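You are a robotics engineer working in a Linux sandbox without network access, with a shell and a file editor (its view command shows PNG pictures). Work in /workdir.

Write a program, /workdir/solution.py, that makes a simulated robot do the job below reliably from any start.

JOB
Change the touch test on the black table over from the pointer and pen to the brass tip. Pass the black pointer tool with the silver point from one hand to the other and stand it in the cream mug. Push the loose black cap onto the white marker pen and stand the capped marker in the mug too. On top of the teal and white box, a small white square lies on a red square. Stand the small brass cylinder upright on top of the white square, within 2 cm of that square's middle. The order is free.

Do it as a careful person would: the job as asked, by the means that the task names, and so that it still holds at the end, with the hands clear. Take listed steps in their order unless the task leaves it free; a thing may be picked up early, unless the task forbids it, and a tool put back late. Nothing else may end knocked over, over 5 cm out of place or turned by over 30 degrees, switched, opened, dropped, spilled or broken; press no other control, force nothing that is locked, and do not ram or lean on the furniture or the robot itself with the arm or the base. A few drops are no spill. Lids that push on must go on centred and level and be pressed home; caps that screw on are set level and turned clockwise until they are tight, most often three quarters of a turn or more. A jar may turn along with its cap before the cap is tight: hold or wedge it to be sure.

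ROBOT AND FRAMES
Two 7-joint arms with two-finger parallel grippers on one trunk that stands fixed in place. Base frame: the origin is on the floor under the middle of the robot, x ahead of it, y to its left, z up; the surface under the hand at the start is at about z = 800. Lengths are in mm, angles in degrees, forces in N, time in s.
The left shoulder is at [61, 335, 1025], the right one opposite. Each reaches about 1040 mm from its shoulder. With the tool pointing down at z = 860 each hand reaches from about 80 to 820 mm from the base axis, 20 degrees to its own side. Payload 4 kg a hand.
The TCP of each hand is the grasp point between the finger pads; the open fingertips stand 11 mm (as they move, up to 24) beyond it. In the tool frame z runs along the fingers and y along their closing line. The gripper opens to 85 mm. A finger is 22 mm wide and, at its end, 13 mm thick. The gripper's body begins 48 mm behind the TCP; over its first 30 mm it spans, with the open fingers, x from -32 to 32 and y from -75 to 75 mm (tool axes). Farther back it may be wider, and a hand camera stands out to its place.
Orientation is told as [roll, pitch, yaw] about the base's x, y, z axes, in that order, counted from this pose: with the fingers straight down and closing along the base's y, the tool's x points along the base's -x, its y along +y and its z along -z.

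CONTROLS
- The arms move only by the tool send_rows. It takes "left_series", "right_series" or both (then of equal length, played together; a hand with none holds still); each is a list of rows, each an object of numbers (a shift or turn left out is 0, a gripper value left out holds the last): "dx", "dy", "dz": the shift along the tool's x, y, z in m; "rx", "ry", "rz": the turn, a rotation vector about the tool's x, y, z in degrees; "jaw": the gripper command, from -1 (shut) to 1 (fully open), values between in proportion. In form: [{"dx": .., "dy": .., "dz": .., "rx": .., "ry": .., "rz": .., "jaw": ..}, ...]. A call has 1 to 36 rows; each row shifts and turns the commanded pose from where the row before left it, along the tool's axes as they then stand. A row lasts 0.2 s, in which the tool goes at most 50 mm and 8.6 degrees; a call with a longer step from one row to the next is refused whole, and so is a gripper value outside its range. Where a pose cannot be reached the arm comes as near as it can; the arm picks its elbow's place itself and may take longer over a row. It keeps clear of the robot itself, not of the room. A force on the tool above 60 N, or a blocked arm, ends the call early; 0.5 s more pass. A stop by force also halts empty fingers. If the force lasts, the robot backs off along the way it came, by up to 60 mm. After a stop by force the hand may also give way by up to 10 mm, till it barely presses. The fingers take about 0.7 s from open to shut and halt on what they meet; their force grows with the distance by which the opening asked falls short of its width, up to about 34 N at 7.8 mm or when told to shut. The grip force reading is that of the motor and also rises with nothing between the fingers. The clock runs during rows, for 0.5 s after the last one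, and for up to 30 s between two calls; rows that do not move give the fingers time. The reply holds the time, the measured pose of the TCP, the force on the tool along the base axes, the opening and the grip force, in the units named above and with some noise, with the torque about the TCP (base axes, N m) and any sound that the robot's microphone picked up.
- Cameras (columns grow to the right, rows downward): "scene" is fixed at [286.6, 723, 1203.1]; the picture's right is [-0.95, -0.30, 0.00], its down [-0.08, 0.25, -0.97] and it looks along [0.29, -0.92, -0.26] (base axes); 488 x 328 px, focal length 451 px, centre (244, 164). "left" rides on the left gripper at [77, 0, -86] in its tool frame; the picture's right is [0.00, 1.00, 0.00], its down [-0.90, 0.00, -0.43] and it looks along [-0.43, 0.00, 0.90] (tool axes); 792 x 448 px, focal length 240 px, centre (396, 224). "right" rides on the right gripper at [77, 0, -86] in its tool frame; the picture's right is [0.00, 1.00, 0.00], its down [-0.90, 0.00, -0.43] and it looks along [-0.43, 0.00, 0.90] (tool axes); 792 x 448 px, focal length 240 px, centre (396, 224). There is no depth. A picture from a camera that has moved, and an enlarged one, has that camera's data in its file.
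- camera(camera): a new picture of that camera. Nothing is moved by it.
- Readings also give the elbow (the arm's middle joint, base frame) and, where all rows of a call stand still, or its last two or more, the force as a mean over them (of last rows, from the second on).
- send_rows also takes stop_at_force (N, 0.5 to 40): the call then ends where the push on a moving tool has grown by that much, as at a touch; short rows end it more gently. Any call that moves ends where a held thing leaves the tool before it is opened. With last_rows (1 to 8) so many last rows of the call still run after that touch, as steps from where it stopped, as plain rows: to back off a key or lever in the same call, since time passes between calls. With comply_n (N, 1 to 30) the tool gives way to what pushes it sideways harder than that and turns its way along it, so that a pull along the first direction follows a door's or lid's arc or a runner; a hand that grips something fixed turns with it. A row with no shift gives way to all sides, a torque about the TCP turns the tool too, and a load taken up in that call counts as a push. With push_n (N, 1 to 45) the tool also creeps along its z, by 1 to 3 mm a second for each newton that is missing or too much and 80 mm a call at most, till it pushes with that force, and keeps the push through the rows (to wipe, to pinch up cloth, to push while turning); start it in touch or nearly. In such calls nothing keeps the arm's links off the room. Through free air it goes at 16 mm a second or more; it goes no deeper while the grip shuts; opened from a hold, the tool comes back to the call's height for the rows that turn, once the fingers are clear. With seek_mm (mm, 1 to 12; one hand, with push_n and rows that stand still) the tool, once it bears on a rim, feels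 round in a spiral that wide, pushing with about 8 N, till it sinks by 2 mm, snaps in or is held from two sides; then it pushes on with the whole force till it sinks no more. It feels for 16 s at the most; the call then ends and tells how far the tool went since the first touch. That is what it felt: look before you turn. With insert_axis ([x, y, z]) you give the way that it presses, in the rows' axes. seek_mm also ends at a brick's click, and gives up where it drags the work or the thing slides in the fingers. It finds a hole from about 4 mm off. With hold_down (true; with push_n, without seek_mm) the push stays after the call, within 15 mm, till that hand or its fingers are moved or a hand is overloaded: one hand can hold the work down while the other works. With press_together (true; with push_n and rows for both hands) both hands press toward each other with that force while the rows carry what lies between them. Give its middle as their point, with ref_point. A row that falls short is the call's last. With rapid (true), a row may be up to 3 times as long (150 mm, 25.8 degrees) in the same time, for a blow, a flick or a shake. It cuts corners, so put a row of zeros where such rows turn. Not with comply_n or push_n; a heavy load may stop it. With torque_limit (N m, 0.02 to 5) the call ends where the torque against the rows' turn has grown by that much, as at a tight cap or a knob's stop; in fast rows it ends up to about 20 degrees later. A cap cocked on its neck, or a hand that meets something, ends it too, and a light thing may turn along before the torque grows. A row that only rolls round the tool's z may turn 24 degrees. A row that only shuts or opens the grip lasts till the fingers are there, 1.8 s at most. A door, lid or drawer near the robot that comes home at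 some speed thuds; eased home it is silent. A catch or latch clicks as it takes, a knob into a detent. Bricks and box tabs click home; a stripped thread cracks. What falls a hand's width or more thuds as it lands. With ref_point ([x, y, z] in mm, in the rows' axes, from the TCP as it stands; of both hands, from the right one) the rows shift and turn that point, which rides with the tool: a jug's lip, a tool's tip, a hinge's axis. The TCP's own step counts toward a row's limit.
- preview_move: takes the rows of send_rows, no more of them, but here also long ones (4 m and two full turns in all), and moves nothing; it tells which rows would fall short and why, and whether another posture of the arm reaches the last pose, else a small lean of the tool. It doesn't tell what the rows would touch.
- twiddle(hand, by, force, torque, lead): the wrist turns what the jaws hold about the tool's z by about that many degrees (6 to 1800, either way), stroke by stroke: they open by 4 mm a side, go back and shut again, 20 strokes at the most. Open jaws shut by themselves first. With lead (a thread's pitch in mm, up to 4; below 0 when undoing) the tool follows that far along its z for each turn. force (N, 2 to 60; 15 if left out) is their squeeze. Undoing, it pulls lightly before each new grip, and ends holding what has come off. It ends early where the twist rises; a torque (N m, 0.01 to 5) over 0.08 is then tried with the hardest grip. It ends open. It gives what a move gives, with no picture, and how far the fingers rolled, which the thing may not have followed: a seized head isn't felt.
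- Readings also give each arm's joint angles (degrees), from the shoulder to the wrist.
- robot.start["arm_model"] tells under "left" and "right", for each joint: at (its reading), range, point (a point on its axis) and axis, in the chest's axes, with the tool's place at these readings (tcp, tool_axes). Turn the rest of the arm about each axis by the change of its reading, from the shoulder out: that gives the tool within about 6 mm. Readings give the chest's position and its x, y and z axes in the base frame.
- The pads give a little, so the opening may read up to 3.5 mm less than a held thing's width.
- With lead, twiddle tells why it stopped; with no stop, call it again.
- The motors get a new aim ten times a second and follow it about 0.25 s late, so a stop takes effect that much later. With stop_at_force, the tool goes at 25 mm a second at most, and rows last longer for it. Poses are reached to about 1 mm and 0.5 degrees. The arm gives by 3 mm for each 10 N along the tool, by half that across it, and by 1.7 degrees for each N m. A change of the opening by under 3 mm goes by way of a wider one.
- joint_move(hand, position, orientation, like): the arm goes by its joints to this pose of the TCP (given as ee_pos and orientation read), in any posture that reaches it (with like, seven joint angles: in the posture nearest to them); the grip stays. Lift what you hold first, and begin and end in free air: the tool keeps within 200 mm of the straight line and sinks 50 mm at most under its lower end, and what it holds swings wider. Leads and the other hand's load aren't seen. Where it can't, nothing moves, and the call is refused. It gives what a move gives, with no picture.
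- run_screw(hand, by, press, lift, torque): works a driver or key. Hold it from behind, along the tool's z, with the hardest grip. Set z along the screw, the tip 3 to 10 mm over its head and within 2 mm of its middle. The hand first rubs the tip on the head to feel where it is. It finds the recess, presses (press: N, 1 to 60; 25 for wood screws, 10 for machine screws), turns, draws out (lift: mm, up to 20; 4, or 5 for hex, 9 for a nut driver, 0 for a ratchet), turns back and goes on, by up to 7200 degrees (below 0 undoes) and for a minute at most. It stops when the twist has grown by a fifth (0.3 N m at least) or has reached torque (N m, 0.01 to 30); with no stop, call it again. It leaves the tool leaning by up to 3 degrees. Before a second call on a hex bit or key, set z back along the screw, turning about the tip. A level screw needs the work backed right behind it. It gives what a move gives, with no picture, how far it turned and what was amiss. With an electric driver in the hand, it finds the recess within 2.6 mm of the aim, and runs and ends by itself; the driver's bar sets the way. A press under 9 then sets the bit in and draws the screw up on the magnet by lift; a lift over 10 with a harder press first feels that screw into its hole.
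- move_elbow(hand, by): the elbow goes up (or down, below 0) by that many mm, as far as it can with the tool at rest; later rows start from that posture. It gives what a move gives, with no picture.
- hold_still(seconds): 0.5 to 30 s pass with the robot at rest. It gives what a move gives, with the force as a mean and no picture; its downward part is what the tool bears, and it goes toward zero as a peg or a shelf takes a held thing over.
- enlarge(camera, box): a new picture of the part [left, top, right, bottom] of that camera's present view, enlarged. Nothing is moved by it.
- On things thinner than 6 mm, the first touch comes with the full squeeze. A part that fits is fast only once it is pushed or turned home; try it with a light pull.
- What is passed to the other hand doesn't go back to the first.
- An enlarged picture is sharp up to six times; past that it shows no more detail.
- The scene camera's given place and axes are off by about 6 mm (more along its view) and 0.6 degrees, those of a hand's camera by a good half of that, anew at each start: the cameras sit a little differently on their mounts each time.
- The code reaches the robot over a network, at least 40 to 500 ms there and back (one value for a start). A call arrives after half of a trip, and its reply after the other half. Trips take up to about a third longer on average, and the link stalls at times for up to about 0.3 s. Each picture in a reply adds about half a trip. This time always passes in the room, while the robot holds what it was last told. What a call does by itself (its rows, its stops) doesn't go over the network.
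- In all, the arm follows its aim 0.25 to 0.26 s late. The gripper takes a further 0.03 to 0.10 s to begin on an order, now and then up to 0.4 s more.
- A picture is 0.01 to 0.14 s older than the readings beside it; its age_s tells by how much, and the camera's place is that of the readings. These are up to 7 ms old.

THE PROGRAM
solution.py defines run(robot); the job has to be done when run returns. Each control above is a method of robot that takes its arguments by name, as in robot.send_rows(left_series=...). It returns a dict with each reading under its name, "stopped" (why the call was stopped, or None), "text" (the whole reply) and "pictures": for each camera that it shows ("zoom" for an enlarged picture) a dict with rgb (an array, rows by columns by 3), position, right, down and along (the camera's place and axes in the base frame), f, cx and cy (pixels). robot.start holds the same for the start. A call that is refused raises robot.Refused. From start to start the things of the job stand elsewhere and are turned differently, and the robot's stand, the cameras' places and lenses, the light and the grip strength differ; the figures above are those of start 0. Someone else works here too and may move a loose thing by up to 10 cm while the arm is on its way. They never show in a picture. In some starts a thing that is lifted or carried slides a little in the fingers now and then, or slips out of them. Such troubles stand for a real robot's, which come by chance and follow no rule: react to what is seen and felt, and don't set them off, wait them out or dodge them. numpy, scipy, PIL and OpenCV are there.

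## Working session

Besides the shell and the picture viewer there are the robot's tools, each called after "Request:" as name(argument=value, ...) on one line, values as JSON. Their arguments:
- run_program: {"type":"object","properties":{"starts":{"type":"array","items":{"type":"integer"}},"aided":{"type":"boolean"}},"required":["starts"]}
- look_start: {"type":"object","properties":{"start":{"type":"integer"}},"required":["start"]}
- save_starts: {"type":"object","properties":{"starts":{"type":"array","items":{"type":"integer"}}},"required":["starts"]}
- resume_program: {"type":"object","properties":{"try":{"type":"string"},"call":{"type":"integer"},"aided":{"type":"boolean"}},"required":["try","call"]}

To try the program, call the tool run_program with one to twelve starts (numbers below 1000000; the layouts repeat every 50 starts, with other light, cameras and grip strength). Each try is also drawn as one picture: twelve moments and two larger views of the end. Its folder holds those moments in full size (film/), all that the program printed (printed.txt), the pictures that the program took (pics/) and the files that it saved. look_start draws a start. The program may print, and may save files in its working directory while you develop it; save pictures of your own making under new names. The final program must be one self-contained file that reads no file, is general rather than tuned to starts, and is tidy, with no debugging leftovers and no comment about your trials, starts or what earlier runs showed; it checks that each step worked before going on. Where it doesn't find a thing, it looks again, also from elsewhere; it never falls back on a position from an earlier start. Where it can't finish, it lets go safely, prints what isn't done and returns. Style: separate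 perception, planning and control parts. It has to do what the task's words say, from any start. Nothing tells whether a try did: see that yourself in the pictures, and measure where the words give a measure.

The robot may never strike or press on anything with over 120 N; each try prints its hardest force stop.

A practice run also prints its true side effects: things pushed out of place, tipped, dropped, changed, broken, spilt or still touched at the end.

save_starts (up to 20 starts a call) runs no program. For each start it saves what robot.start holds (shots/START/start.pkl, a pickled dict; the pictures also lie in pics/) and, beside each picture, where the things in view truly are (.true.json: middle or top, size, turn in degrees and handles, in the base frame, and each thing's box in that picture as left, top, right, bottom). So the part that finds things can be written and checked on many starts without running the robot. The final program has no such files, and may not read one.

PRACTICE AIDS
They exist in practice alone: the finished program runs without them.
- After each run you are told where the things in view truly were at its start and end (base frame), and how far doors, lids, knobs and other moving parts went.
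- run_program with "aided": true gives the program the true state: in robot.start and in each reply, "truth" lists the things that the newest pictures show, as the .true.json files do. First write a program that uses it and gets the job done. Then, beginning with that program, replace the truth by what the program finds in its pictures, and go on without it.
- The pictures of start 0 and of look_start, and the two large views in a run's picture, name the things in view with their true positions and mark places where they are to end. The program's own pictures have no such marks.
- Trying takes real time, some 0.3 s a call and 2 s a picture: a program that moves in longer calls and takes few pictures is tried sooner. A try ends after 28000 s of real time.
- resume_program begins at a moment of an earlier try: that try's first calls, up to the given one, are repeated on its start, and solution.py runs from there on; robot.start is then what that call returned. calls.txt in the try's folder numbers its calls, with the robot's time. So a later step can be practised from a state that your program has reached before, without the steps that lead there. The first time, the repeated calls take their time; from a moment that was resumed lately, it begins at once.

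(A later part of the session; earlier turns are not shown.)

```bash
cd /workdir; cat parts/22_shapes.py parts/24_fit.py
```

```text
# --- what the things look like ---------------------------------------------------------

def ring(z, radius, facing, weight=1.0, count=16):
    """Outline samples (point, tangent, two face normals, weight) of a rim about the z axis."""
    radial = heading(np.arange(count) * 360.0 / count)
    return [(radius * n + z * Z, np.cross(Z, n), n, facing * Z, weight) for n in radial]


def face_ring(z, radius, facing, weight=1.0, count=16):
    """Outline samples of a circle that lies in an end face and shows only from that end."""
    return [(point, tangent, face, face, weight) for point, tangent, _, face, _ in ring(z, radius, facing, count=count)]


def edge(start, end, normals, count, weight=1.0):
    """Outline samples of the straight edge between two faces."""
    start, end = np.array(start, float), np.array(end, float)
    return [(start + (end - start) * (k + 0.5) / count, unit(end - start), *normals, weight) for k in range(count)]


def lid(half_x, half_y, count):
    """Outline samples of a rectangular top face at z = 0."""
    corners = [(half_x, half_y, 0), (-half_x, half_y, 0), (-half_x, -half_y, 0), (half_x, -half_y, 0)]
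    return [s for a, b in zip(corners, corners[1:] + corners[:1]) for s in edge(a, b, (Z, Z), count)]


def slab(half, top, bottom, weight):
    """Outline samples of a square slab, whose far edges show only from well above."""
    samples = []
    for out in heading(np.arange(0, 360, 90)):
        across = np.cross(Z, out)
        start, end = half * (out - across), half * (out + across)
        samples += edge(start + top * Z, end + top * Z, (out + Z, out + Z), 6, weight)
        samples += edge(start + bottom * Z, end + bottom * Z, (out, out), 6, weight)
        samples += edge(end + top * Z, end + bottom * Z, (out, across), 2, weight * (top - bottom) / half)
    return samples


def flanks(z0, r0, z1, r1, count, weight=1.0):
    """Samples (z, radius, slope, side, weight) of the two flanks of a cylinder or cone."""
    return [(z0 + (z1 - z0) * t, r0 + (r1 - r0) * t, (r1 - r0) / (z1 - z0), side, weight)
            for t in (np.arange(count) + 0.5) / count for side in (-1, 1)]


def on_axis(tint, *distances):
    return [(tint, (0, 0, z)) for z in distances]


def pointer_body():
    """Edges of the pointer's chamfered body and of the screws in its face."""
    section = np.array([(11, 8.5, 0), (7.5, 12, 0), (-7.5, 12, 0), (-11, 8.5, 0),
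                        (-11, -8.5, 0), (-7.5, -12, 0), (7.5, -12, 0), (11, -8.5, 0)], float)
    normals = unit(np.cross(np.roll(section, -1, 0) - section, Z))
    samples = [(point, tangent, -Z, -Z, weight) for point, tangent, _, _, weight in lid(7.5, 8.5, 3)]
    for k, corner in enumerate(section):
        following, normal = section[(k + 1) % 8], normals[k]
        samples += edge(corner + 3.5 * Z, corner + 66.5 * Z, (normals[k - 1], normal), 6, 0.7)
        samples += edge(corner + 3.5 * Z, following + 3.5 * Z, (normal - Z, normal), 2, 0.7)
        samples += edge(corner + 66.5 * Z, following + 66.5 * Z, (normal + Z, normal), 2, 0.5)
    face = turn(Y, 90)[:3, :3]
    for z in (14.5, 49.5):
        samples += [(face @ p + (11, 0, z), face @ t, X, X, w) for p, t, _, _, w in ring(0, 3.4, 1, 0.7, 6)]
    return samples


def ramp(value, zero, one):
    return np.clip((value - zero) / (one - zero), 0.0, 1.0)


TINTS = {
    "dark": lambda r, g, b: ramp(g, 190, 130) * ramp((r - b) / (r + b + 40), 0.25, 0.15),
    "white": lambda r, g, b: ramp(np.minimum(g, b + 40), 90, 150),
    "steel": lambda r, g, b: ramp(np.minimum(g, b + 20), 60, 120),
    "brass": lambda r, g, b: np.maximum(ramp((np.minimum(r, 1.2 * g) - b) / (r + b + 30), 0.08, 0.22),
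                                        0.7 * ramp(np.minimum(r, g), 190, 220)),
    "red": lambda r, g, b: ramp(r - np.maximum(g, b), 8, 30),
}


class Shape:
    """A thing's outline and colours in its own frame; z runs from its back end to its front end."""

    def __init__(self, name, length, radius, edges, limbs=(), tints=(), rests=(), solids=None):
        self.name, self.length, self.radius, self.rests = name, length, radius, rests
        self.points, self.tangents, self.normal_a, self.normal_b, self.weights = map(np.array, zip(*edges))
        self.limbs = np.array(limbs, float).reshape(-1, 5)
        self.tints = {name: np.array([p for t, p in tints if t == name], float) for name in sorted({t for t, _ in tints})}
        self.solids = solids or [(0.0, length, radius)]
        self.reversal = make_pose(length * Z) @ turn(X, 180)

    def middle(self, pose):
        return along(pose, self.length / 2)

    def part(self, z0, z1):
        """The same shape with only the outline between two stations."""
        part, kept = copy.copy(self), (z0 <= self.points[:, 2]) & (self.points[:, 2] <= z1)
        for name in ("points", "tangents", "normal_a", "normal_b", "weights"):
            setattr(part, name, getattr(self, name)[kept])
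        part.limbs = self.limbs[(z0 <= self.limbs[:, 0]) & (self.limbs[:, 0] <= z1)]
        return part

    def outline(self, eyes):
        """Points, tangents and weights of the outline as seen from each eye (own frame)."""
        n = len(eyes)
        seen = [eyes @ normal.T > np.sum(normal * self.points, -1) for normal in (self.normal_a, self.normal_b)]
        z, radius, slope, side, weight = self.limbs.T
        cosine = (radius + slope * (eyes[:, 2:] - z)) / (np.hypot(eyes[:, :1], eyes[:, 1:2]) + 1e-6)
        radial = heading(bearing(eyes)[:, None] + side * np.degrees(np.arccos(np.clip(cosine, -1, 1))))
        points = np.concatenate([np.tile(self.points, (n, 1, 1)), radial * radius[:, None] + z[:, None] * Z], 1)
        tangents = np.concatenate([np.tile(self.tangents, (n, 1, 1)), radial * slope[:, None] + Z], 1)
        weights = np.concatenate([(seen[0] | seen[1]) * self.weights, (np.abs(cosine) < 1) * weight], 1)
        return points, tangents, weights


@dataclass
class Rest:
    """A way to rest: the pose over the origin of the support, and how its look repeats with yaw."""
    pose: np.ndarray
    level: float
    period: float


def lying(length, radius, period=360):
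    return Rest(make_pose((-length / 2, 0, radius), turn(Y, 90)[:3, :3] @ turn(Z, 180)[:3, :3]), radius, period)


def standing(length):
    return Rest(make_pose((0, 0, length), WORKING_AXES), length, 0)


def flat(height, period):
    return Rest(make_pose((0, 0, height)), height, period)


MUG_BORE, MUG_DEPTH = 35.5, 87.0
BARREL_END = 100.0
BARREL_EDGES = ring(0, 5.5, -1, 0.5) + ring(12.5, 8.3, 0) + ring(BARREL_END, 8.3, 0)
BARREL_LIMBS = flanks(4, 7.8, 12, 7.8, 2) + flanks(13, 8.5, 99, 8.5, 10)
BARREL_TINTS = on_axis("white", 22, 28, 34, 56, 78, 84, 90) + on_axis("dark", 3, 110)

POINTER = Shape("pointer", 118.0, 12.0, pointer_body() + ring(78.5, 7.5, 0, 0.5, 12),
                flanks(70, 8, 78, 8, 2) + flanks(80, 4, 99.5, 4, 4, 1.5) + flanks(99.5, 4, 118, 0.9, 4, 1.5),
                on_axis("dark", 4, 26, 32, 38, 60) + on_axis("steel", 76, 88, 94, 100, 106),
                [lying(118, 11)], [(0, 70, 12.5), (70, 79, 8), (79, 118, 4)])
MARKER = Shape("marker", 129.0, 8.5, BARREL_EDGES + ring(122, 3, 1, 0.5, 8) + face_ring(BARREL_END, 6.3, 1, 0.5),
               BARREL_LIMBS + flanks(102, 6.3, 115.5, 6.3, 4, 1.5) + flanks(115.5, 6.3, 122, 3, 2, 1.5)
               + flanks(122, 1.7, 129, 0.8, 2), BARREL_TINTS, [lying(129, 8.5)], [(0, 100, 8.5), (100, 129, 6)])
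CAPPED = Shape("capped marker", 142.0, 9.0, BARREL_EDGES + ring(142, 9, 1),
               BARREL_LIMBS + flanks(102, 9.1, 141, 9.1, 7, 1.5), BARREL_TINTS + on_axis("dark", 106, 120, 130, 138),
               [lying(142, 8.8)])
CAP = Shape("cap", 42.0, 9.1, ring(0, 9.0, -1, 1.0, 24) + ring(42, 9.1, 1, 0.7, 24) + face_ring(42, 6.3, 1, 0.7),
            flanks(1, 9.1, 42, 9.1, 12, 1.5), on_axis("dark", 2, 14, 28, 40), [standing(42), lying(42, 9.1, 180)])
BRASS = Shape("brass cylinder", 40.0, 12.5, ring(0, 12.3, -1, 1.0, 24) + ring(40, 12.3, 1, 0.7, 24),
              flanks(1, 12.5, 39, 12.5, 6), on_axis("brass", 1, 8, 16, 24, 32), [standing(40), lying(40, 12.5, 180)])
MUG = Shape("mug", 95.0, 39.5, ring(0, 39.5, -1, 1.0, 36) + ring(0, 35.7, -1, 0.5, 36), flanks(5, 39.5, 85, 39, 6),
            [("white", 37.5 * n) for n in heading(np.arange(0, 360, 30))], [standing(95)])
BOX = Shape("box", 0.0, 200.0, lid(111, 165, 16),
            tints=[("white", (x, y, 0)) for x in (-100, 0, 100) for y in (-150, -75, 75, 150)], rests=[flat(80, 180)])
WHITE_SQUARE = Shape("white square", 0.0, 28.0, slab(12.4, 0, -5, 0.6) + slab(19.8, -5, -17, 1.0),  # on the red one
                     tints=[("red", (x, y, -5)) for x in (-16.5, -8, 8, 16.5) for y in (-16.5, -8, 8, 16.5)
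                            if max(abs(x), abs(y)) > 8], rests=[flat(17, 90)])

# --- fitting shapes to pictures --------------------------------------------------------

def edge_field(rgb, sharp):
    """Edge direction (as cosine and sine of twice its angle) times a saturating strength; sharp leaves out soft shading."""
    image = blur(np.sqrt(rgb.astype(np.float32) + 15), 0.8)
    image -= sharp * blur(image, 3.0)
    grey = image.mean(-1, keepdims=True)
    image = np.concatenate([grey, 0.35 * (image - grey)], -1)
    gx, gy = cv2.Sobel(image, cv2.CV_32F, 1, 0) / 8, cv2.Sobel(image, cv2.CV_32F, 0, 1) / 8
    xx, yy, xy = (gx * gx).sum(-1), (gy * gy).sum(-1), (gx * gy).sum(-1)
    strength = np.sqrt(xx + yy) + 1e-6
    usual = np.median(strength[rgb.any(-1)]) if rgb.any() else 0.0
    floor = 0.7 * blur(strength, 4.0) + 1.2 * usual + 0.005
    return np.stack([xx - yy, 2 * xy], -1) / (strength * (strength + floor))[..., None]


def doubled(du, dv):
    """Cosine and sine of twice the angle of the normal to the direction (du, dv)."""
    return np.stack([dv * dv - du * du, -2 * du * dv], -1) / (du * du + dv * dv + 1e-12)[..., None]


def tint_of(name, rgb):
    return TINTS[name](*np.moveaxis(rgb.astype(np.float32), -1, 0))


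def view_score(shape, poses, view, grain, tinted=True, sharp=False, evenly=False):
    """How well one view shows the shape at each pose, from 0 to about 1.

    With sharp, soft shading does not count; with evenly, one half of the outline does not make up for the other.
    """
    eyes = apply(inverse(poses), [view.eye])
    own, tangents, weights = shape.outline(eyes[:, 0])
    weights = weights * np.linalg.norm(np.cross(tangents, unit(own - eyes)), axis=-1)
    points = apply(poses, own)
    pixels = view.project(points)
    steps = view.project(points + 0.5 * tangents @ np.swapaxes(poses[:, :3, :3], 1, 2)) - pixels
    level = int(np.clip(np.round(np.log2(grain / view.pixel_size(points[:, 0].mean(0)))), 0, 4))
    fits = np.sum(sample(view.edges(level, sharp), pixels / 2 ** level) * doubled(steps[..., 0], steps[..., 1]), -1)
    shown = weights * view.shows(points)

    def mean_fit(part):
        return np.sum(part * shown * fits, -1) / np.maximum(np.sum(part * shown, -1), 0.6 * np.sum(part * weights, -1) + 1e-6)

    score = mean_fit(1.0)
    if evenly:
        across = np.cross(eyes, Z)
        halves = [np.sum((own - shape.length / 2 * Z) * way, -1) > 0 for way in (across, np.cross(eyes, across))]
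        score = 0.4 * score + 0.6 * np.min([mean_fit(part) for half in halves for part in (half, ~half)], 0)
    for name, spots in shape.tints.items() if tinted else ():
        spots = apply(poses, spots)
        clear = view.shows(spots)
        match = np.sum(clear * tint_of(name, sample(view.rgb, view.project(spots))), -1)
        score = score * (0.3 + 0.7 * (match + 0.1) / (clear.sum(-1) + 0.1))
    return score


def view_scores(shape, poses, views, grain, holder=None, **options):
    """Scores by view and pose; with a holder the poses are meant in that hand's tool frame."""
    parts = np.array_split(poses, 1 + len(poses) * len(shape.points) // 40000)
    return np.array([np.concatenate([view_score(shape, view.hands[holder][0] @ part if holder else part, view, grain, **options)
                                     for part in parts]) for view in views])


def by_better_views(shape, views, **options):
    """A scorer of poses that passes over the worse half of many views, in which the thing may be hidden."""
    def score(poses, grain):
        scores = np.sort(view_scores(shape, poses, views, grain, **options), 0)
        return scores[-max(2, (len(views) + 1) // 2):].mean(0)
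    return score


def by_all_views(shape, views, **options):
    """A scorer of poses for which a chance likeness in one view counts for little."""
    def score(poses, grain):
        scores = view_scores(shape, poses, views, grain, **options)
        return (scores.mean(0) + scores.min(0)) / 2
    return score


def refine(scorer, pose, pivot, motions, reach, finest, count=3, pull=0.0):
    """The best (pose, score) within reach of a pose, searched from coarse to fine.

    Each row of motions is a shift and a turn about the pivot for one mm of one freedom. The first
    grid has count steps each way; pull is the score that is given up for straying as far as the reach.
    """
    motions = np.array(motions, float)
    centres = np.zeros((1, len(motions)))
    step = reach / count
    while True:
        offsets = np.stack(grid(*[np.arange(-count, count + 1.0) * step] * len(motions)), -1)
        trials = np.unique((centres[:, None] + offsets).reshape(-1, len(motions)).round(3), axis=0)
        poses = shifted(turned_about(pose, pivot, trials @ motions[:, 3:]), trials @ motions[:, :3])
        scores = scorer(poses, max(0.6 * step, finest))
        order = np.argsort(pull * np.linalg.norm(trials, axis=1) / reach - scores)
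        if step <= finest:
            return poses[order[0]], float(scores[order[0]])
        centres, step, count = trials[order[:4]], step / 2, 1


def shift_along(axis):
    return [*axis, 0, 0, 0]


def turn_about(axis, lever):
    return [0, 0, 0, *np.degrees(axis / lever)]


def best_fit(fits):
    return max(fits, key=lambda fit: fit[1], default=(None, 0.0))


def views_of(shape, pose, views, most=6):
    """The views that show a thing best."""
    points = apply(pose, shape.points)
    shares = [view.shows(points).mean() for view in views]
    showing = [view for view, share in zip(views, shares) if share > max(0.4, 0.65 * max(shares))]
    return sorted(showing, key=lambda view: view.pixel_size(points[0]))[:most]


def fit_resting(shape, pose, views, reach=6.0, finest=0.5):
    """Refine the pose of a thing that rests on a level support."""
    views = views_of(shape, pose, views)
    if not views:
        return pose, 0.0
    motions = [shift_along(X), shift_along(Y)]
    if shape.length == 0 or abs(pose[2, 2]) < 0.9:
        motions.append(turn_about(Z, max(shape.length / 2, shape.radius)))
    faint = shape is CAP    # it is as dark as the table, and its highlights mislead a coarse search
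    scorer = by_better_views(shape, views, sharp=faint, evenly=faint)
    return refine(scorer, pose, shape.middle(pose), motions, reach, finest, int(np.ceil(reach)) if faint else 3)


def fit_held(shape, grip, views, holder):
    """Refine the pose of a thing in a tool frame; between the pads it can slide and swivel, and little else."""
    lever = max(0.4 * shape.length, 35.0)
    free = [shift_along(X), shift_along(Z), turn_about(Y, lever)]
    slight = [shift_along(Y), turn_about(np.cross(Y, grip[:3, 2]), lever)]
    scorer = by_better_views(shape, views, tinted=False, sharp=True, holder=holder)
    starts = [grip] + [refine(scorer, grip, 15 * Z, free, reach, 1.5, pull=0.002 * reach)[0] for reach in (6.0, 12.0, 24.0)]
    fits = [refine(scorer, start, 15 * Z, free + slight, 1.0, 0.5, 1) for start in starts]
    return max(fits, key=lambda fit: fit[1] - 0.002 * distance_between(fit[0], grip))


def slide_along(shape, pose, view, least):
    """How far along its own axis a thing lies from a pose; zero unless the view clearly shows otherwise."""
    slides = np.arange(-100.0, 101.0)
    poses = np.concatenate([shifted(pose, by * pose[:3, 1]) @ make_pose(np.outer(slides, Z)) for by in (-1, 0, 1)])
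    scores = view_scores(shape, poses, [view], 0.7)[0].reshape(3, -1).max(0) - 0.06 * ramp(np.abs(slides), 0, 15)
    return slides[scores.argmax()] if scores.max() > least - 0.06 else 0.0


def disc(centre, radius, step):
    x, y = grid(*[np.arange(-(radius // step), radius // step + 1) * step] * 2)
    return (centre + np.outer(x, X) + np.outer(y, Y))[np.hypot(x, y) <= radius]


def fit_in_mug(shape, mug, views, front_down):
    """The best (pose, score) of a thing that stands on the mug's floor; its upper end is looked for first."""
    feet, crossings = disc(along(mug, MUG_DEPTH), MUG_BORE - 3, 10), disc(mug[:3, 3], MUG_BORE - shape.radius + 1, 1.5)
    down = unit(feet[:, None] - crossings)
    poses = make_pose(feet[:, None] - shape.length * down, rotation(swing(down)) @ WORKING_AXES).reshape(-1, 4, 4)
    poses = np.concatenate([poses @ turn(Z, roll) for roll in ((0, 22, 45, 68) if shape is POINTER else (0,))])
    poses, top = (poses, 0.0) if front_down else (poses @ shape.reversal, shape.length)
    upper_end = by_all_views(shape.part(top - 26, top + 26), views, tinted=False)
    poses = poses[np.argsort(-upper_end(poses, 1.0))[:300]]
    whole, fits = by_all_views(shape, views), []
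    for pose in poses[np.argsort(-whole(poses, 1.0))[:4]]:
        motions = [shift_along(X), shift_along(Y), turn_about(X, 50), turn_about(Y, 50), turn_about(pose[:3, 2], 8)]
        fits.append(refine(whole, pose, along(pose, top), motions, 2.0, 0.5, 1))
    return best_fit(fits)


def propose(shape, rest, views, area, support, count):
    """Likely poses of a resting thing, by matching its top view to level maps of the views."""
    step = 1.0 if shape is CAP and rest.period else 2.0
    count = round(count * 2 / step)
    margin = max(shape.length / 2 if rest.period else 0, shape.radius) + 3 * step
    half = int(margin / step)
    points = level_grid(np.add(area, np.array([-1, 1, -1, 1]) * half * step), support + rest.level, step)
    maps, cover = 0.0, 0.0
    for view in views:
        shrink = int(np.clip(np.log2(step / view.pixel_size(points.mean((0, 1)))), 0, 2))
        rgb = sample(blur(view.rgb, 0.5 * 2 ** shrink), view.project(points))
        seen = cv2.erode(view.shows(points).astype(np.float32), np.ones((3, 3), np.uint8))[..., None]
        maps = maps + seen * np.dstack([edge_field(rgb, step < 2)] + [tint_of(name, rgb) for name in shape.tints])
        cover = cover + seen
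    size = [fft.next_fast_len(n, real=True) for n in points.shape[:2]]
    spectra = fft.rfft2(np.moveaxis(blur((maps / (cover + 0.5)).astype(np.float32), 0.6), -1, 0), size)

    def respond(channel, spots, weights):
        kernel = np.zeros((2 * half + 1, 2 * half + 1), np.float32)
        np.add.at(kernel, tuple(half - np.round(spots[:, :2] / step).astype(int).T), weights)
        return fft.irfft2(spectra[channel] * fft.rfft2(kernel, size), size)[2 * half:len(points), 2 * half:len(points[0])]

    spots, tangents, weights = (a[0] for a in shape.outline(apply(inverse(rest.pose), [1000 * Z])))
    yaws = np.arange(0, rest.period, np.degrees(3 * step / margin)) if rest.period else [0.0]
    responses = []
    for yaw in yaws:
        pose = turn(Z, yaw) @ rest.pose
        direction = tangents @ pose[:3, :3].T
        wanted = doubled(direction[:, 1], direction[:, 0]) * (weights / weights.sum())[:, None]
        response = sum(respond(k, apply(pose, spots), wanted[:, k]) for k in (0, 1))
        for k, tinted in enumerate(shape.tints.values()):
            response = response * (0.1 + respond(2 + k, apply(pose, tinted), 1 / len(tinted)))
        responses.append(response)
    best, best_yaw = np.max(responses, 0).astype(np.float32), np.argmax(responses, 0)
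    poses = []
    for _ in range(count):
        i, j = np.unravel_index(best.argmax(), best.shape)
        place = points[i + half, j + half] - rest.level * Z
        poses.append(make_pose(place) @ turn(Z, yaws[best_yaw[i, j]]) @ rest.pose)
        cv2.circle(best, (int(j), int(i)), int(max(12, shape.length / 5) / step), -1.0, -1)
    return poses


def search(shape, views, area, support=TABLE_Z, count=8):
    """Candidates (pose, score) for a thing that rests in any of its ways within an area."""
    return [fit_resting(shape, pose, views, finest=1.0)
            for rest in shape.rests for pose in propose(shape, rest, views, area, support, count)]


def around(point, reach):
    return point[0] - reach, point[0] + reach, point[1] - reach, point[1] + reach


def way_round(shape, pose, before):
    """The likelier pose of a thing whose ends look alike: it keeps its direction or topples away from its foot."""
    if before is None:
        return pose
    ahead = along(before, 200) - shape.middle(pose)
    return pose if pose[:3, 2] @ ahead > 0 else pose @ shape.reversal


def shows_mouth(cap, view):
    """Whether the cap's front end is a dark hollow within a lighter rim."""
    def brightness(*radii):
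        spots = np.vstack([radius * heading(np.arange(0, 360, 15)) for radius in radii]) + CAP.length * Z
        return np.median(sample(view.rgb, view.project(apply(cap, spots))).mean(-1))

    return brightness(1.5, 3.0, 4.5) < 0.7 * brightness(7.3, 7.9)


def handle_bearing(mug, views):
    """The direction in which the mug's handle stands out."""
    bearings = np.arange(0, 360, 5.0)
    arch = [(52, 78), (62, 75), (69, 66), (72, 52), (66, 36)]
    foot = along(mug, MUG.length)
    points = np.stack([foot + r * heading(bearings) + z * Z for r, z in arch], 1)
    votes, cover = 0.0, 1.0
    for view in views:
        seen = view.shows(points)
        votes = votes + np.sum(seen * (1 - tint_of("white", sample(view.rgb, view.project(points)))), -1)
        cover = cover + seen.sum(-1)
    darkness = (votes + 0.5) / cover
    return bearings[np.argmin(darkness + 0.5 * (np.roll(darkness, 1) + np.roll(darkness, -1)))]
```

```bash
cd /workdir; cat parts/30_space.py; cat parts/40_control.py
```

```text
# ======================================================================================
# Planning
# ======================================================================================

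# --- what an arm can reach -------------------------------------------------------------

SHOULDER = {hand: np.array([61.0, 335.0 * SIDE[hand], 1025.0]) for hand in HANDS}
UPPER_ARM, FOREARM, WRIST_TO_TCP = 420.8, 314.5, 309.5


def elbow_and_wrist(hand, tools):
    """Where elbow and wrist are at these tool poses, with the elbow up."""
    wrist = along(tools, -WRIST_TO_TCP)
    span = np.linalg.norm(wrist - SHOULDER[hand], axis=-1, keepdims=True)
    out = (wrist - SHOULDER[hand]) / span
    ahead = np.clip((UPPER_ARM ** 2 - FOREARM ** 2 + span ** 2) / (2 * span), 0, UPPER_ARM)
    return SHOULDER[hand] + ahead * out + np.sqrt(UPPER_ARM ** 2 - ahead ** 2) * unit(Z - out * out[..., 2:]), wrist


def twist_of(hand, tools):
    """The twist of tool poses, counted through the range that the wrist can turn."""
    upright = np.swapaxes(rotation(swing(tools[..., :3, 2])), -1, -2) @ tools[..., :3, :3]
    middle = -20.0 * SIDE[hand]
    return wrap(bearing(upright[..., :3, 0]) - middle) + middle


def strain(hand, tools, slack=1.0):
    """A cost that grows toward the arm's limits and is infinite beyond them."""
    elbow, wrist = elbow_and_wrist(hand, tools)
    reach, forearm, pointing = wrist - SHOULDER[hand], unit(wrist - elbow), tools[..., :3, 2]
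    span = np.linalg.norm(reach, axis=-1)
    elbow_axis = unit(np.cross(-Z, reach))
    hinge = np.cross(pointing, forearm)
    backward = np.maximum(-np.sum(hinge * elbow_axis, -1), 0.0)
    roll = angle_between(hinge + (backward[..., None] + 0.3) * elbow_axis, tools[..., :3, 1])
    ahead = np.sum((elbow - SHOULDER[hand]) * unit(reach * (1, 1, 0)), -1)
    shares = np.stack([(span - 600) / 122, (420 - span) / 140, (angle_between(forearm, pointing) - 80) / 33,
                       (roll - 50) / 95, (np.abs(twist_of(hand, tools) + 20 * SIDE[hand]) - 70) / 85,
                       (120 - ahead) / 170, (np.abs(bearing(reach)) - 50) / 50, backward / 0.9,
                       (angle_between(-Z, pointing) - 55) / 50])
    return np.where(shares.max(0) < slack, np.sum(np.maximum(shares, 0) ** 2, 0), np.inf)


# --- obstacles -------------------------------------------------------------------------

class Solid:
    """An obstacle about a pose: a box with these half sizes or, given a bore, a tube along z."""

    def __init__(self, pose, half, bore=None, margin=0.0):
        self.pose, self.half, self.bore, self.margin = pose, np.array(half, float), bore, margin

    def distance(self, points):
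        x, y, z = np.moveaxis(np.abs((points - self.pose[:3, 3]) @ self.pose[:3, :3]), -1, 0)
        if self.bore is None:
            gaps = [x - self.half[0], y - self.half[1], z - self.half[2]]
        else:
            radius = np.hypot(x, y)
            gaps = [np.maximum(radius - self.half[0], self.bore - radius), z - self.half[2]]
        outside = np.sqrt(sum(np.maximum(gap, 0) ** 2 for gap in gaps))
        return outside + np.minimum(functools.reduce(np.maximum, gaps), 0) - self.margin


def block(pose, low, high, margin=0.0):
    low, high = np.array(low, float), np.array(high, float)
    return Solid(pose @ make_pose((low + high) / 2), (high - low) / 2, margin=margin)


def rod(start, end, radius, bore=-np.inf, margin=0.0):
    start, end = np.array(start, float), np.array(end, float)
    pose = make_pose((start + end) / 2, rotation(swing(end - start)))
    return Solid(pose, (radius, radius, np.linalg.norm(end - start) / 2), bore, margin)


def thing_solids(shape, pose, margin=3.0):
    return [rod(along(pose, z0), along(pose, z1), radius, margin=margin) for z0, z1, radius in shape.solids]


def mug_solids(mug, handle):
    outward = make_pose(mug[:3, 3]) @ turn(Z, handle)
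    return [rod(mug[:3, 3], along(mug, MUG.length), MUG.radius, MUG_BORE, 3.0),
            block(outward, (38, -7, -80), (78, 7, -12), 4.0)]


def rig_solids(box):
    """The box and the rig that is built round it, measured from the middle of the box's top."""
    rods = [((32, -8, 347), (32, -8, 800), 45),                  # hanging camera
            ((-15, 65, 440), (-15, 65, 600), 80),                # lamp head
            ((5, 211, -80), (5, 211, 45), 45),                   # lamp foot and arms
            ((5, 211, 35), (-92, 353, 315), 25), ((-92, 353, 315), (-35, 159, 484), 25),
            ((55, -2, 505), (233, -94, 130), 20),                # the camera's lead
            ((233, -94, 130), (251, -57, 29), 12), ((251, -57, 29), (169, 79, -76), 12),
            ((377, 23, -80), (377, 23, 20), 135),                # cable coils
            ((367, -487, -80), (367, -487, 31), 130)]
    blocks = [((-111, -165, -80), (111, 165, 0)),                # the box itself
              ((137, -97, -80), (500, 200, -68)),                # the lead's loop on the table
              ((184, -540, -80), (300, -430, -10)),              # the coil's plug
              ((-350, -1200, -80), (400, -780, 120))]            # control panel and tray
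    return ([rod(*apply(box, (start, end)), radius, margin=5.0) for start, end, radius in rods]
            + [block(box, low, high, 4.0) for low, high in blocks])


@dataclass
class Load:
    """A thing in a hand; grip is its pose in the tool frame."""
    shape: Shape
    grip: np.ndarray


FITTINGS = np.array([((30, -22, -128), (110, 22, -72)),      # the camera
                     ((0, -52, -200), (88, 52, -146)),       # the housing behind it
                     ((-55, -16, -121), (-30, 16, -80))],    # the block on the gripper's back
                    float)


def hand_solids(tool, opening, load=None):
    solids = [block(tool, low, high, 2.0) for low, high in np.vstack([hand_boxes(opening), FITTINGS])]
    solids.append(rod(along(tool, -150), along(tool, -WRIST_TO_TCP - 50), 55))
    return solids + (thing_solids(load.shape, tool @ load.grip) if load else [])


def arm_solids(hand, tool, opening, load=None, elbow=None):
    guess, wrist = elbow_and_wrist(hand, tool)
    elbow = guess if elbow is None else elbow
    return hand_solids(tool, opening, load) + [rod(wrist, elbow, 55), rod(elbow, SHOULDER[hand], 55)]


@functools.lru_cache(None)
def bare_hand_spheres(opening):
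    spheres = [(0, 0, z, 52) for z in np.arange(-150, -320, -40)]
    for low, high in np.vstack([hand_boxes(opening), FITTINGS]):
        radius = np.min(high - low) / 2
        counts = np.ceil((high - low - 2 * radius) / (1.4 * radius)).astype(int) + 1
        centres = zip(*grid(*map(np.linspace, low + radius, high - radius, counts)))
        spare = 0.0 if high[2] > 0 else 3.0
        spheres += [(*c, radius + spare) for c in centres] + [(*c, spare) for c in box_corners(low, high)]
    return np.array(spheres, float)


def hand_spheres(opening, load=None):
    """The hand and what it holds as spheres (x, y, z, radius) in the tool frame."""
    spheres = bare_hand_spheres(round(opening))
    if load is None:
        return spheres
    beads = [(*along(load.grip, z), radius) for z0, z1, radius in load.shape.solids
             for z in np.linspace(z0 + 0.7 * radius, z1 - 0.7 * radius, int((z1 - z0) / radius) + 1)]
    return np.vstack([spheres, beads])


def table_gap(tools, spheres):
    return np.min(tools[..., 2, :3] @ spheres[:, :3].T - spheres[:, 3], -1) + tools[..., 2, 3] - TABLE_Z


def clearance(tools, spheres, solids, hand=None, far=40.0):
    """The least gap between the spheres at each tool pose and the solids; with a hand, its arm counts too."""
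    if tools.ndim > 3:
        return np.stack([clearance(part, spheres, solids, hand, far) for part in tools])
    centres, radii = apply(tools, spheres[:, :3]), spheres[:, 3]
    if hand:
        elbow, wrist = elbow_and_wrist(hand, tools)
        forearm = np.stack([wrist + share * (elbow - wrist) for share in (0.25, 0.5, 0.75, 1.0)], -2)
        centres, radii = np.concatenate([centres, forearm], -2), np.append(radii, [55, 60, 60, 60])
    gaps = np.full(centres.shape[:-1], far)
    for solid in solids:
        near = solid.distance(tools[..., :3, 3]) < (650 if hand else 450)
        if near.any():
            gaps[near] = np.minimum(gaps[near], solid.distance(centres[near]) - radii)
    return gaps.min(-1)


def crowding(gap, comfort=20.0):
    """A cost that grows as a gap closes and is infinite once it has."""
    return np.where(gap > 0, 1.5 * np.maximum(1 - gap / comfort, 0) ** 2, np.inf)


class Scene:
    """What is known of where the things rest and what the hands hold."""

    def __init__(self):
        self.poses = {}        # resting things
        self.loads = {}        # by hand
        self.last_seen = {}    # the last pose of each thing that has gone astray
        self.handle = 0.0

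    def holder(self, shape):
        return next((hand for hand, load in self.loads.items() if load.shape is shape), None)

    def forget(self, shape):
        self.last_seen[shape] = self.poses.pop(shape)

    def solids_of(self, shape):
        pose = self.poses[shape]
        if shape is BOX:
            return rig_solids(pose)
        if shape is MUG:
            return mug_solids(pose, self.handle)
        if shape is WHITE_SQUARE:
            return [block(pose, (-20, -20, -17), (20, 20, 0), 3.0)]
        return thing_solids(shape, pose)

    def solids(self, without=None):
        return [solid for shape in self.poses if shape is not without for solid in self.solids_of(shape)]


# ======================================================================================
# Control
# ======================================================================================

class Trouble(Exception):
    """A step did not go as planned."""


def rows_along(poses):
    steps = inverse(poses[:-1]) @ poses[1:]
    values = np.hstack([steps[:, :3, 3] / 1000, Rotation.from_matrix(steps[:, :3, :3]).as_rotvec(degrees=True)])
    return [dict(zip(("dx", "dy", "dz", "rx", "ry", "rz"), row)) for row in values.tolist()]


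def jaw_for(opening):
    return float(np.clip(2 * opening / FULL_OPENING - 1, -1, 1))


class Arms:
    """The two arms: their latest readings and the poses that they were last told to go to."""

    MOST_ROWS = 36
    STILL = {"dx": 0.0}

    def __init__(self, robot):
        self.robot, self.reply = robot, robot.start
        self.aims = {hand: self.tool(hand) for hand in HANDS}
        self.paths = {hand: aim[None] for hand, aim in self.aims.items()}
        self.sounds = ""

    def tool(self, hand):
        turned = Rotation.from_euler("xyz", self.reply[f"{hand}_orientation"], degrees=True).as_matrix()
        return make_pose(self.reply[f"{hand}_ee_pos"], turned @ READING_AXES)

    def opening(self, hand):
        return float(self.reply[f"{hand}_gripper_width"])

    def force(self, hand):
        return np.array(self.reply.get(f"{hand}_mean force", self.reply[f"{hand}_ft_force"]), float)

    def elbow(self, hand):
        return np.array(self.reply[f"{hand}_elbow"], float)

    def just_passed(self, hand):
        """The pose on its latest path that a hand had a moment before it stopped."""
        path = self.paths[hand]
        return path[max(np.argmin(distance_between(path, self.tool(hand))) - 2, 0)]

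    def send(self, paths, opening=None, pause=1, **options):
        """Take one or both hands through poses and pause for some rows; returns why they stopped early, or None."""
        self.paths.update({hand: np.array([self.aims[hand], *path]) for hand, path in paths.items()})
        series = {hand: rows_along(self.paths[hand]) for hand in paths}
        if opening is not None:
            for rows in series.values():
                rows[0]["jaw"] = jaw_for(opening)
        length = max(map(len, series.values())) + pause
        for start in range(0, length, self.MOST_ROWS):
            part = {f"{hand}_series": (rows + [self.STILL] * length)[:length][start:start + self.MOST_ROWS]
                    for hand, rows in series.items()}
            self.reply = self.robot.send_rows(**part, **options)
            self.sounds += "".join(line for line in self.reply["text"].splitlines() if line.startswith("heard"))
            if self.reply["stopped"]:
                break
        for hand, path in paths.items():
            arrived = not self.reply["stopped"] and distance_between(self.tool(hand), path[-1]) < 15
            self.aims[hand] = path[-1] if arrived else self.tool(hand)
        return self.reply["stopped"]

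    def path(self, hand, waypoints, step=35.0):
        return glide(hand, [self.aims[hand], *waypoints], step)[1:]

    def can_follow(self, hand, waypoints):
        poses = glide(hand, [self.aims[hand], *waypoints], 60.0, 15.0)
        poses = poses[np.unique(np.linspace(0, len(poses) - 1, self.MOST_ROWS + 1).round().astype(int))]
        try:
            return "fall short" not in self.robot.preview_move(**{f"{hand}_series": rows_along(poses)})["text"]
        except self.robot.Refused:
            return False

    def move(self, hand, waypoints, opening=None, step=15.0):
        stopped = self.send({hand: self.path(hand, waypoints, step)}, opening)
        if stopped or distance_between(self.tool(hand), waypoints[-1]) > 25:
            raise Trouble(f"the {hand} hand did not get through: {stopped or 'it fell short'}")

    def settle(self, hand, goal):
        """Take out what is left between the hand and its goal."""
        for _ in range(2):
            if distance_between(self.tool(hand), goal, lever=40.0) > 1.5:
                self.aims[hand] = self.tool(hand)
                self.move(hand, [goal])

    def feel(self, hand, goal, force, gently=0.0):
        """Go slowly and straight to a goal, most slowly for the last mm; returns whether something was met."""
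        way = goal[:3, 3] - self.aims[hand][:3, 3]
        almost = shifted(goal, -unit(way) * min(gently, np.linalg.norm(way)))
        path = [*self.path(hand, [almost], 5.0), *glide(hand, [almost, goal], 1.6)[1:]]
        return bool(self.send({hand: path}, stop_at_force=force))

    def nudge(self, hand, by):
        self.send({hand: [shifted(self.aims[hand], by)]}, pause=3)

    def set_opening(self, hand, opening):
        self.send({hand: [self.aims[hand]]}, opening)

    def wait(self):
        self.reply = self.robot.hold_still(seconds=0.8)


class Eyes:
    """The two hand cameras."""

    def __init__(self, arms):
        self.arms = arms
        self.mount_errors = {hand: np.eye(4) for hand in HANDS}
        self.latest = {}

    def view(self, hand, picture):
        view = View(picture, hand, {h: (self.arms.tool(h), self.arms.opening(h)) for h in HANDS})
        view.correct(self.mount_errors[hand])
        return view

    def wide(self, hand):
        self.latest[hand] = self.view(hand, self.arms.robot.camera(camera=hand)["pictures"][hand])
        return self.latest[hand]

    def is_current(self, view):
        """Whether this is a wide view from where its camera still is."""
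        return view is self.latest.get(view.hand) and distance_between(view.hands[view.hand][0], self.arms.tool(view.hand)) < 1

    def close(self, wide, points, margin=15.0):
        """An enlarged view round these points, as a list that is empty if the wide view does not hold them."""
        size = np.array(wide.rgb.shape[1::-1])
        pixels = wide.project(points)
        pixels = pixels[np.all((pixels > 0) & (pixels < size), -1)]
        if len(pixels) < 0.4 * len(points):
            return []
        needed = np.ptp(pixels, axis=0) + 2 * margin / wide.pixel_size(points.mean(0))
        extent = size * np.clip(np.max(needed / size), 1 / 5, 1)
        corner = np.clip((pixels.min(0) + pixels.max(0) - extent) / 2, 0, size - extent)
        box = np.concatenate([corner, corner + extent]).round().astype(int).tolist()
        return [self.view(wide.hand, self.arms.robot.enlarge(camera=wide.hand, box=box)["pictures"]["zoom"])]
```

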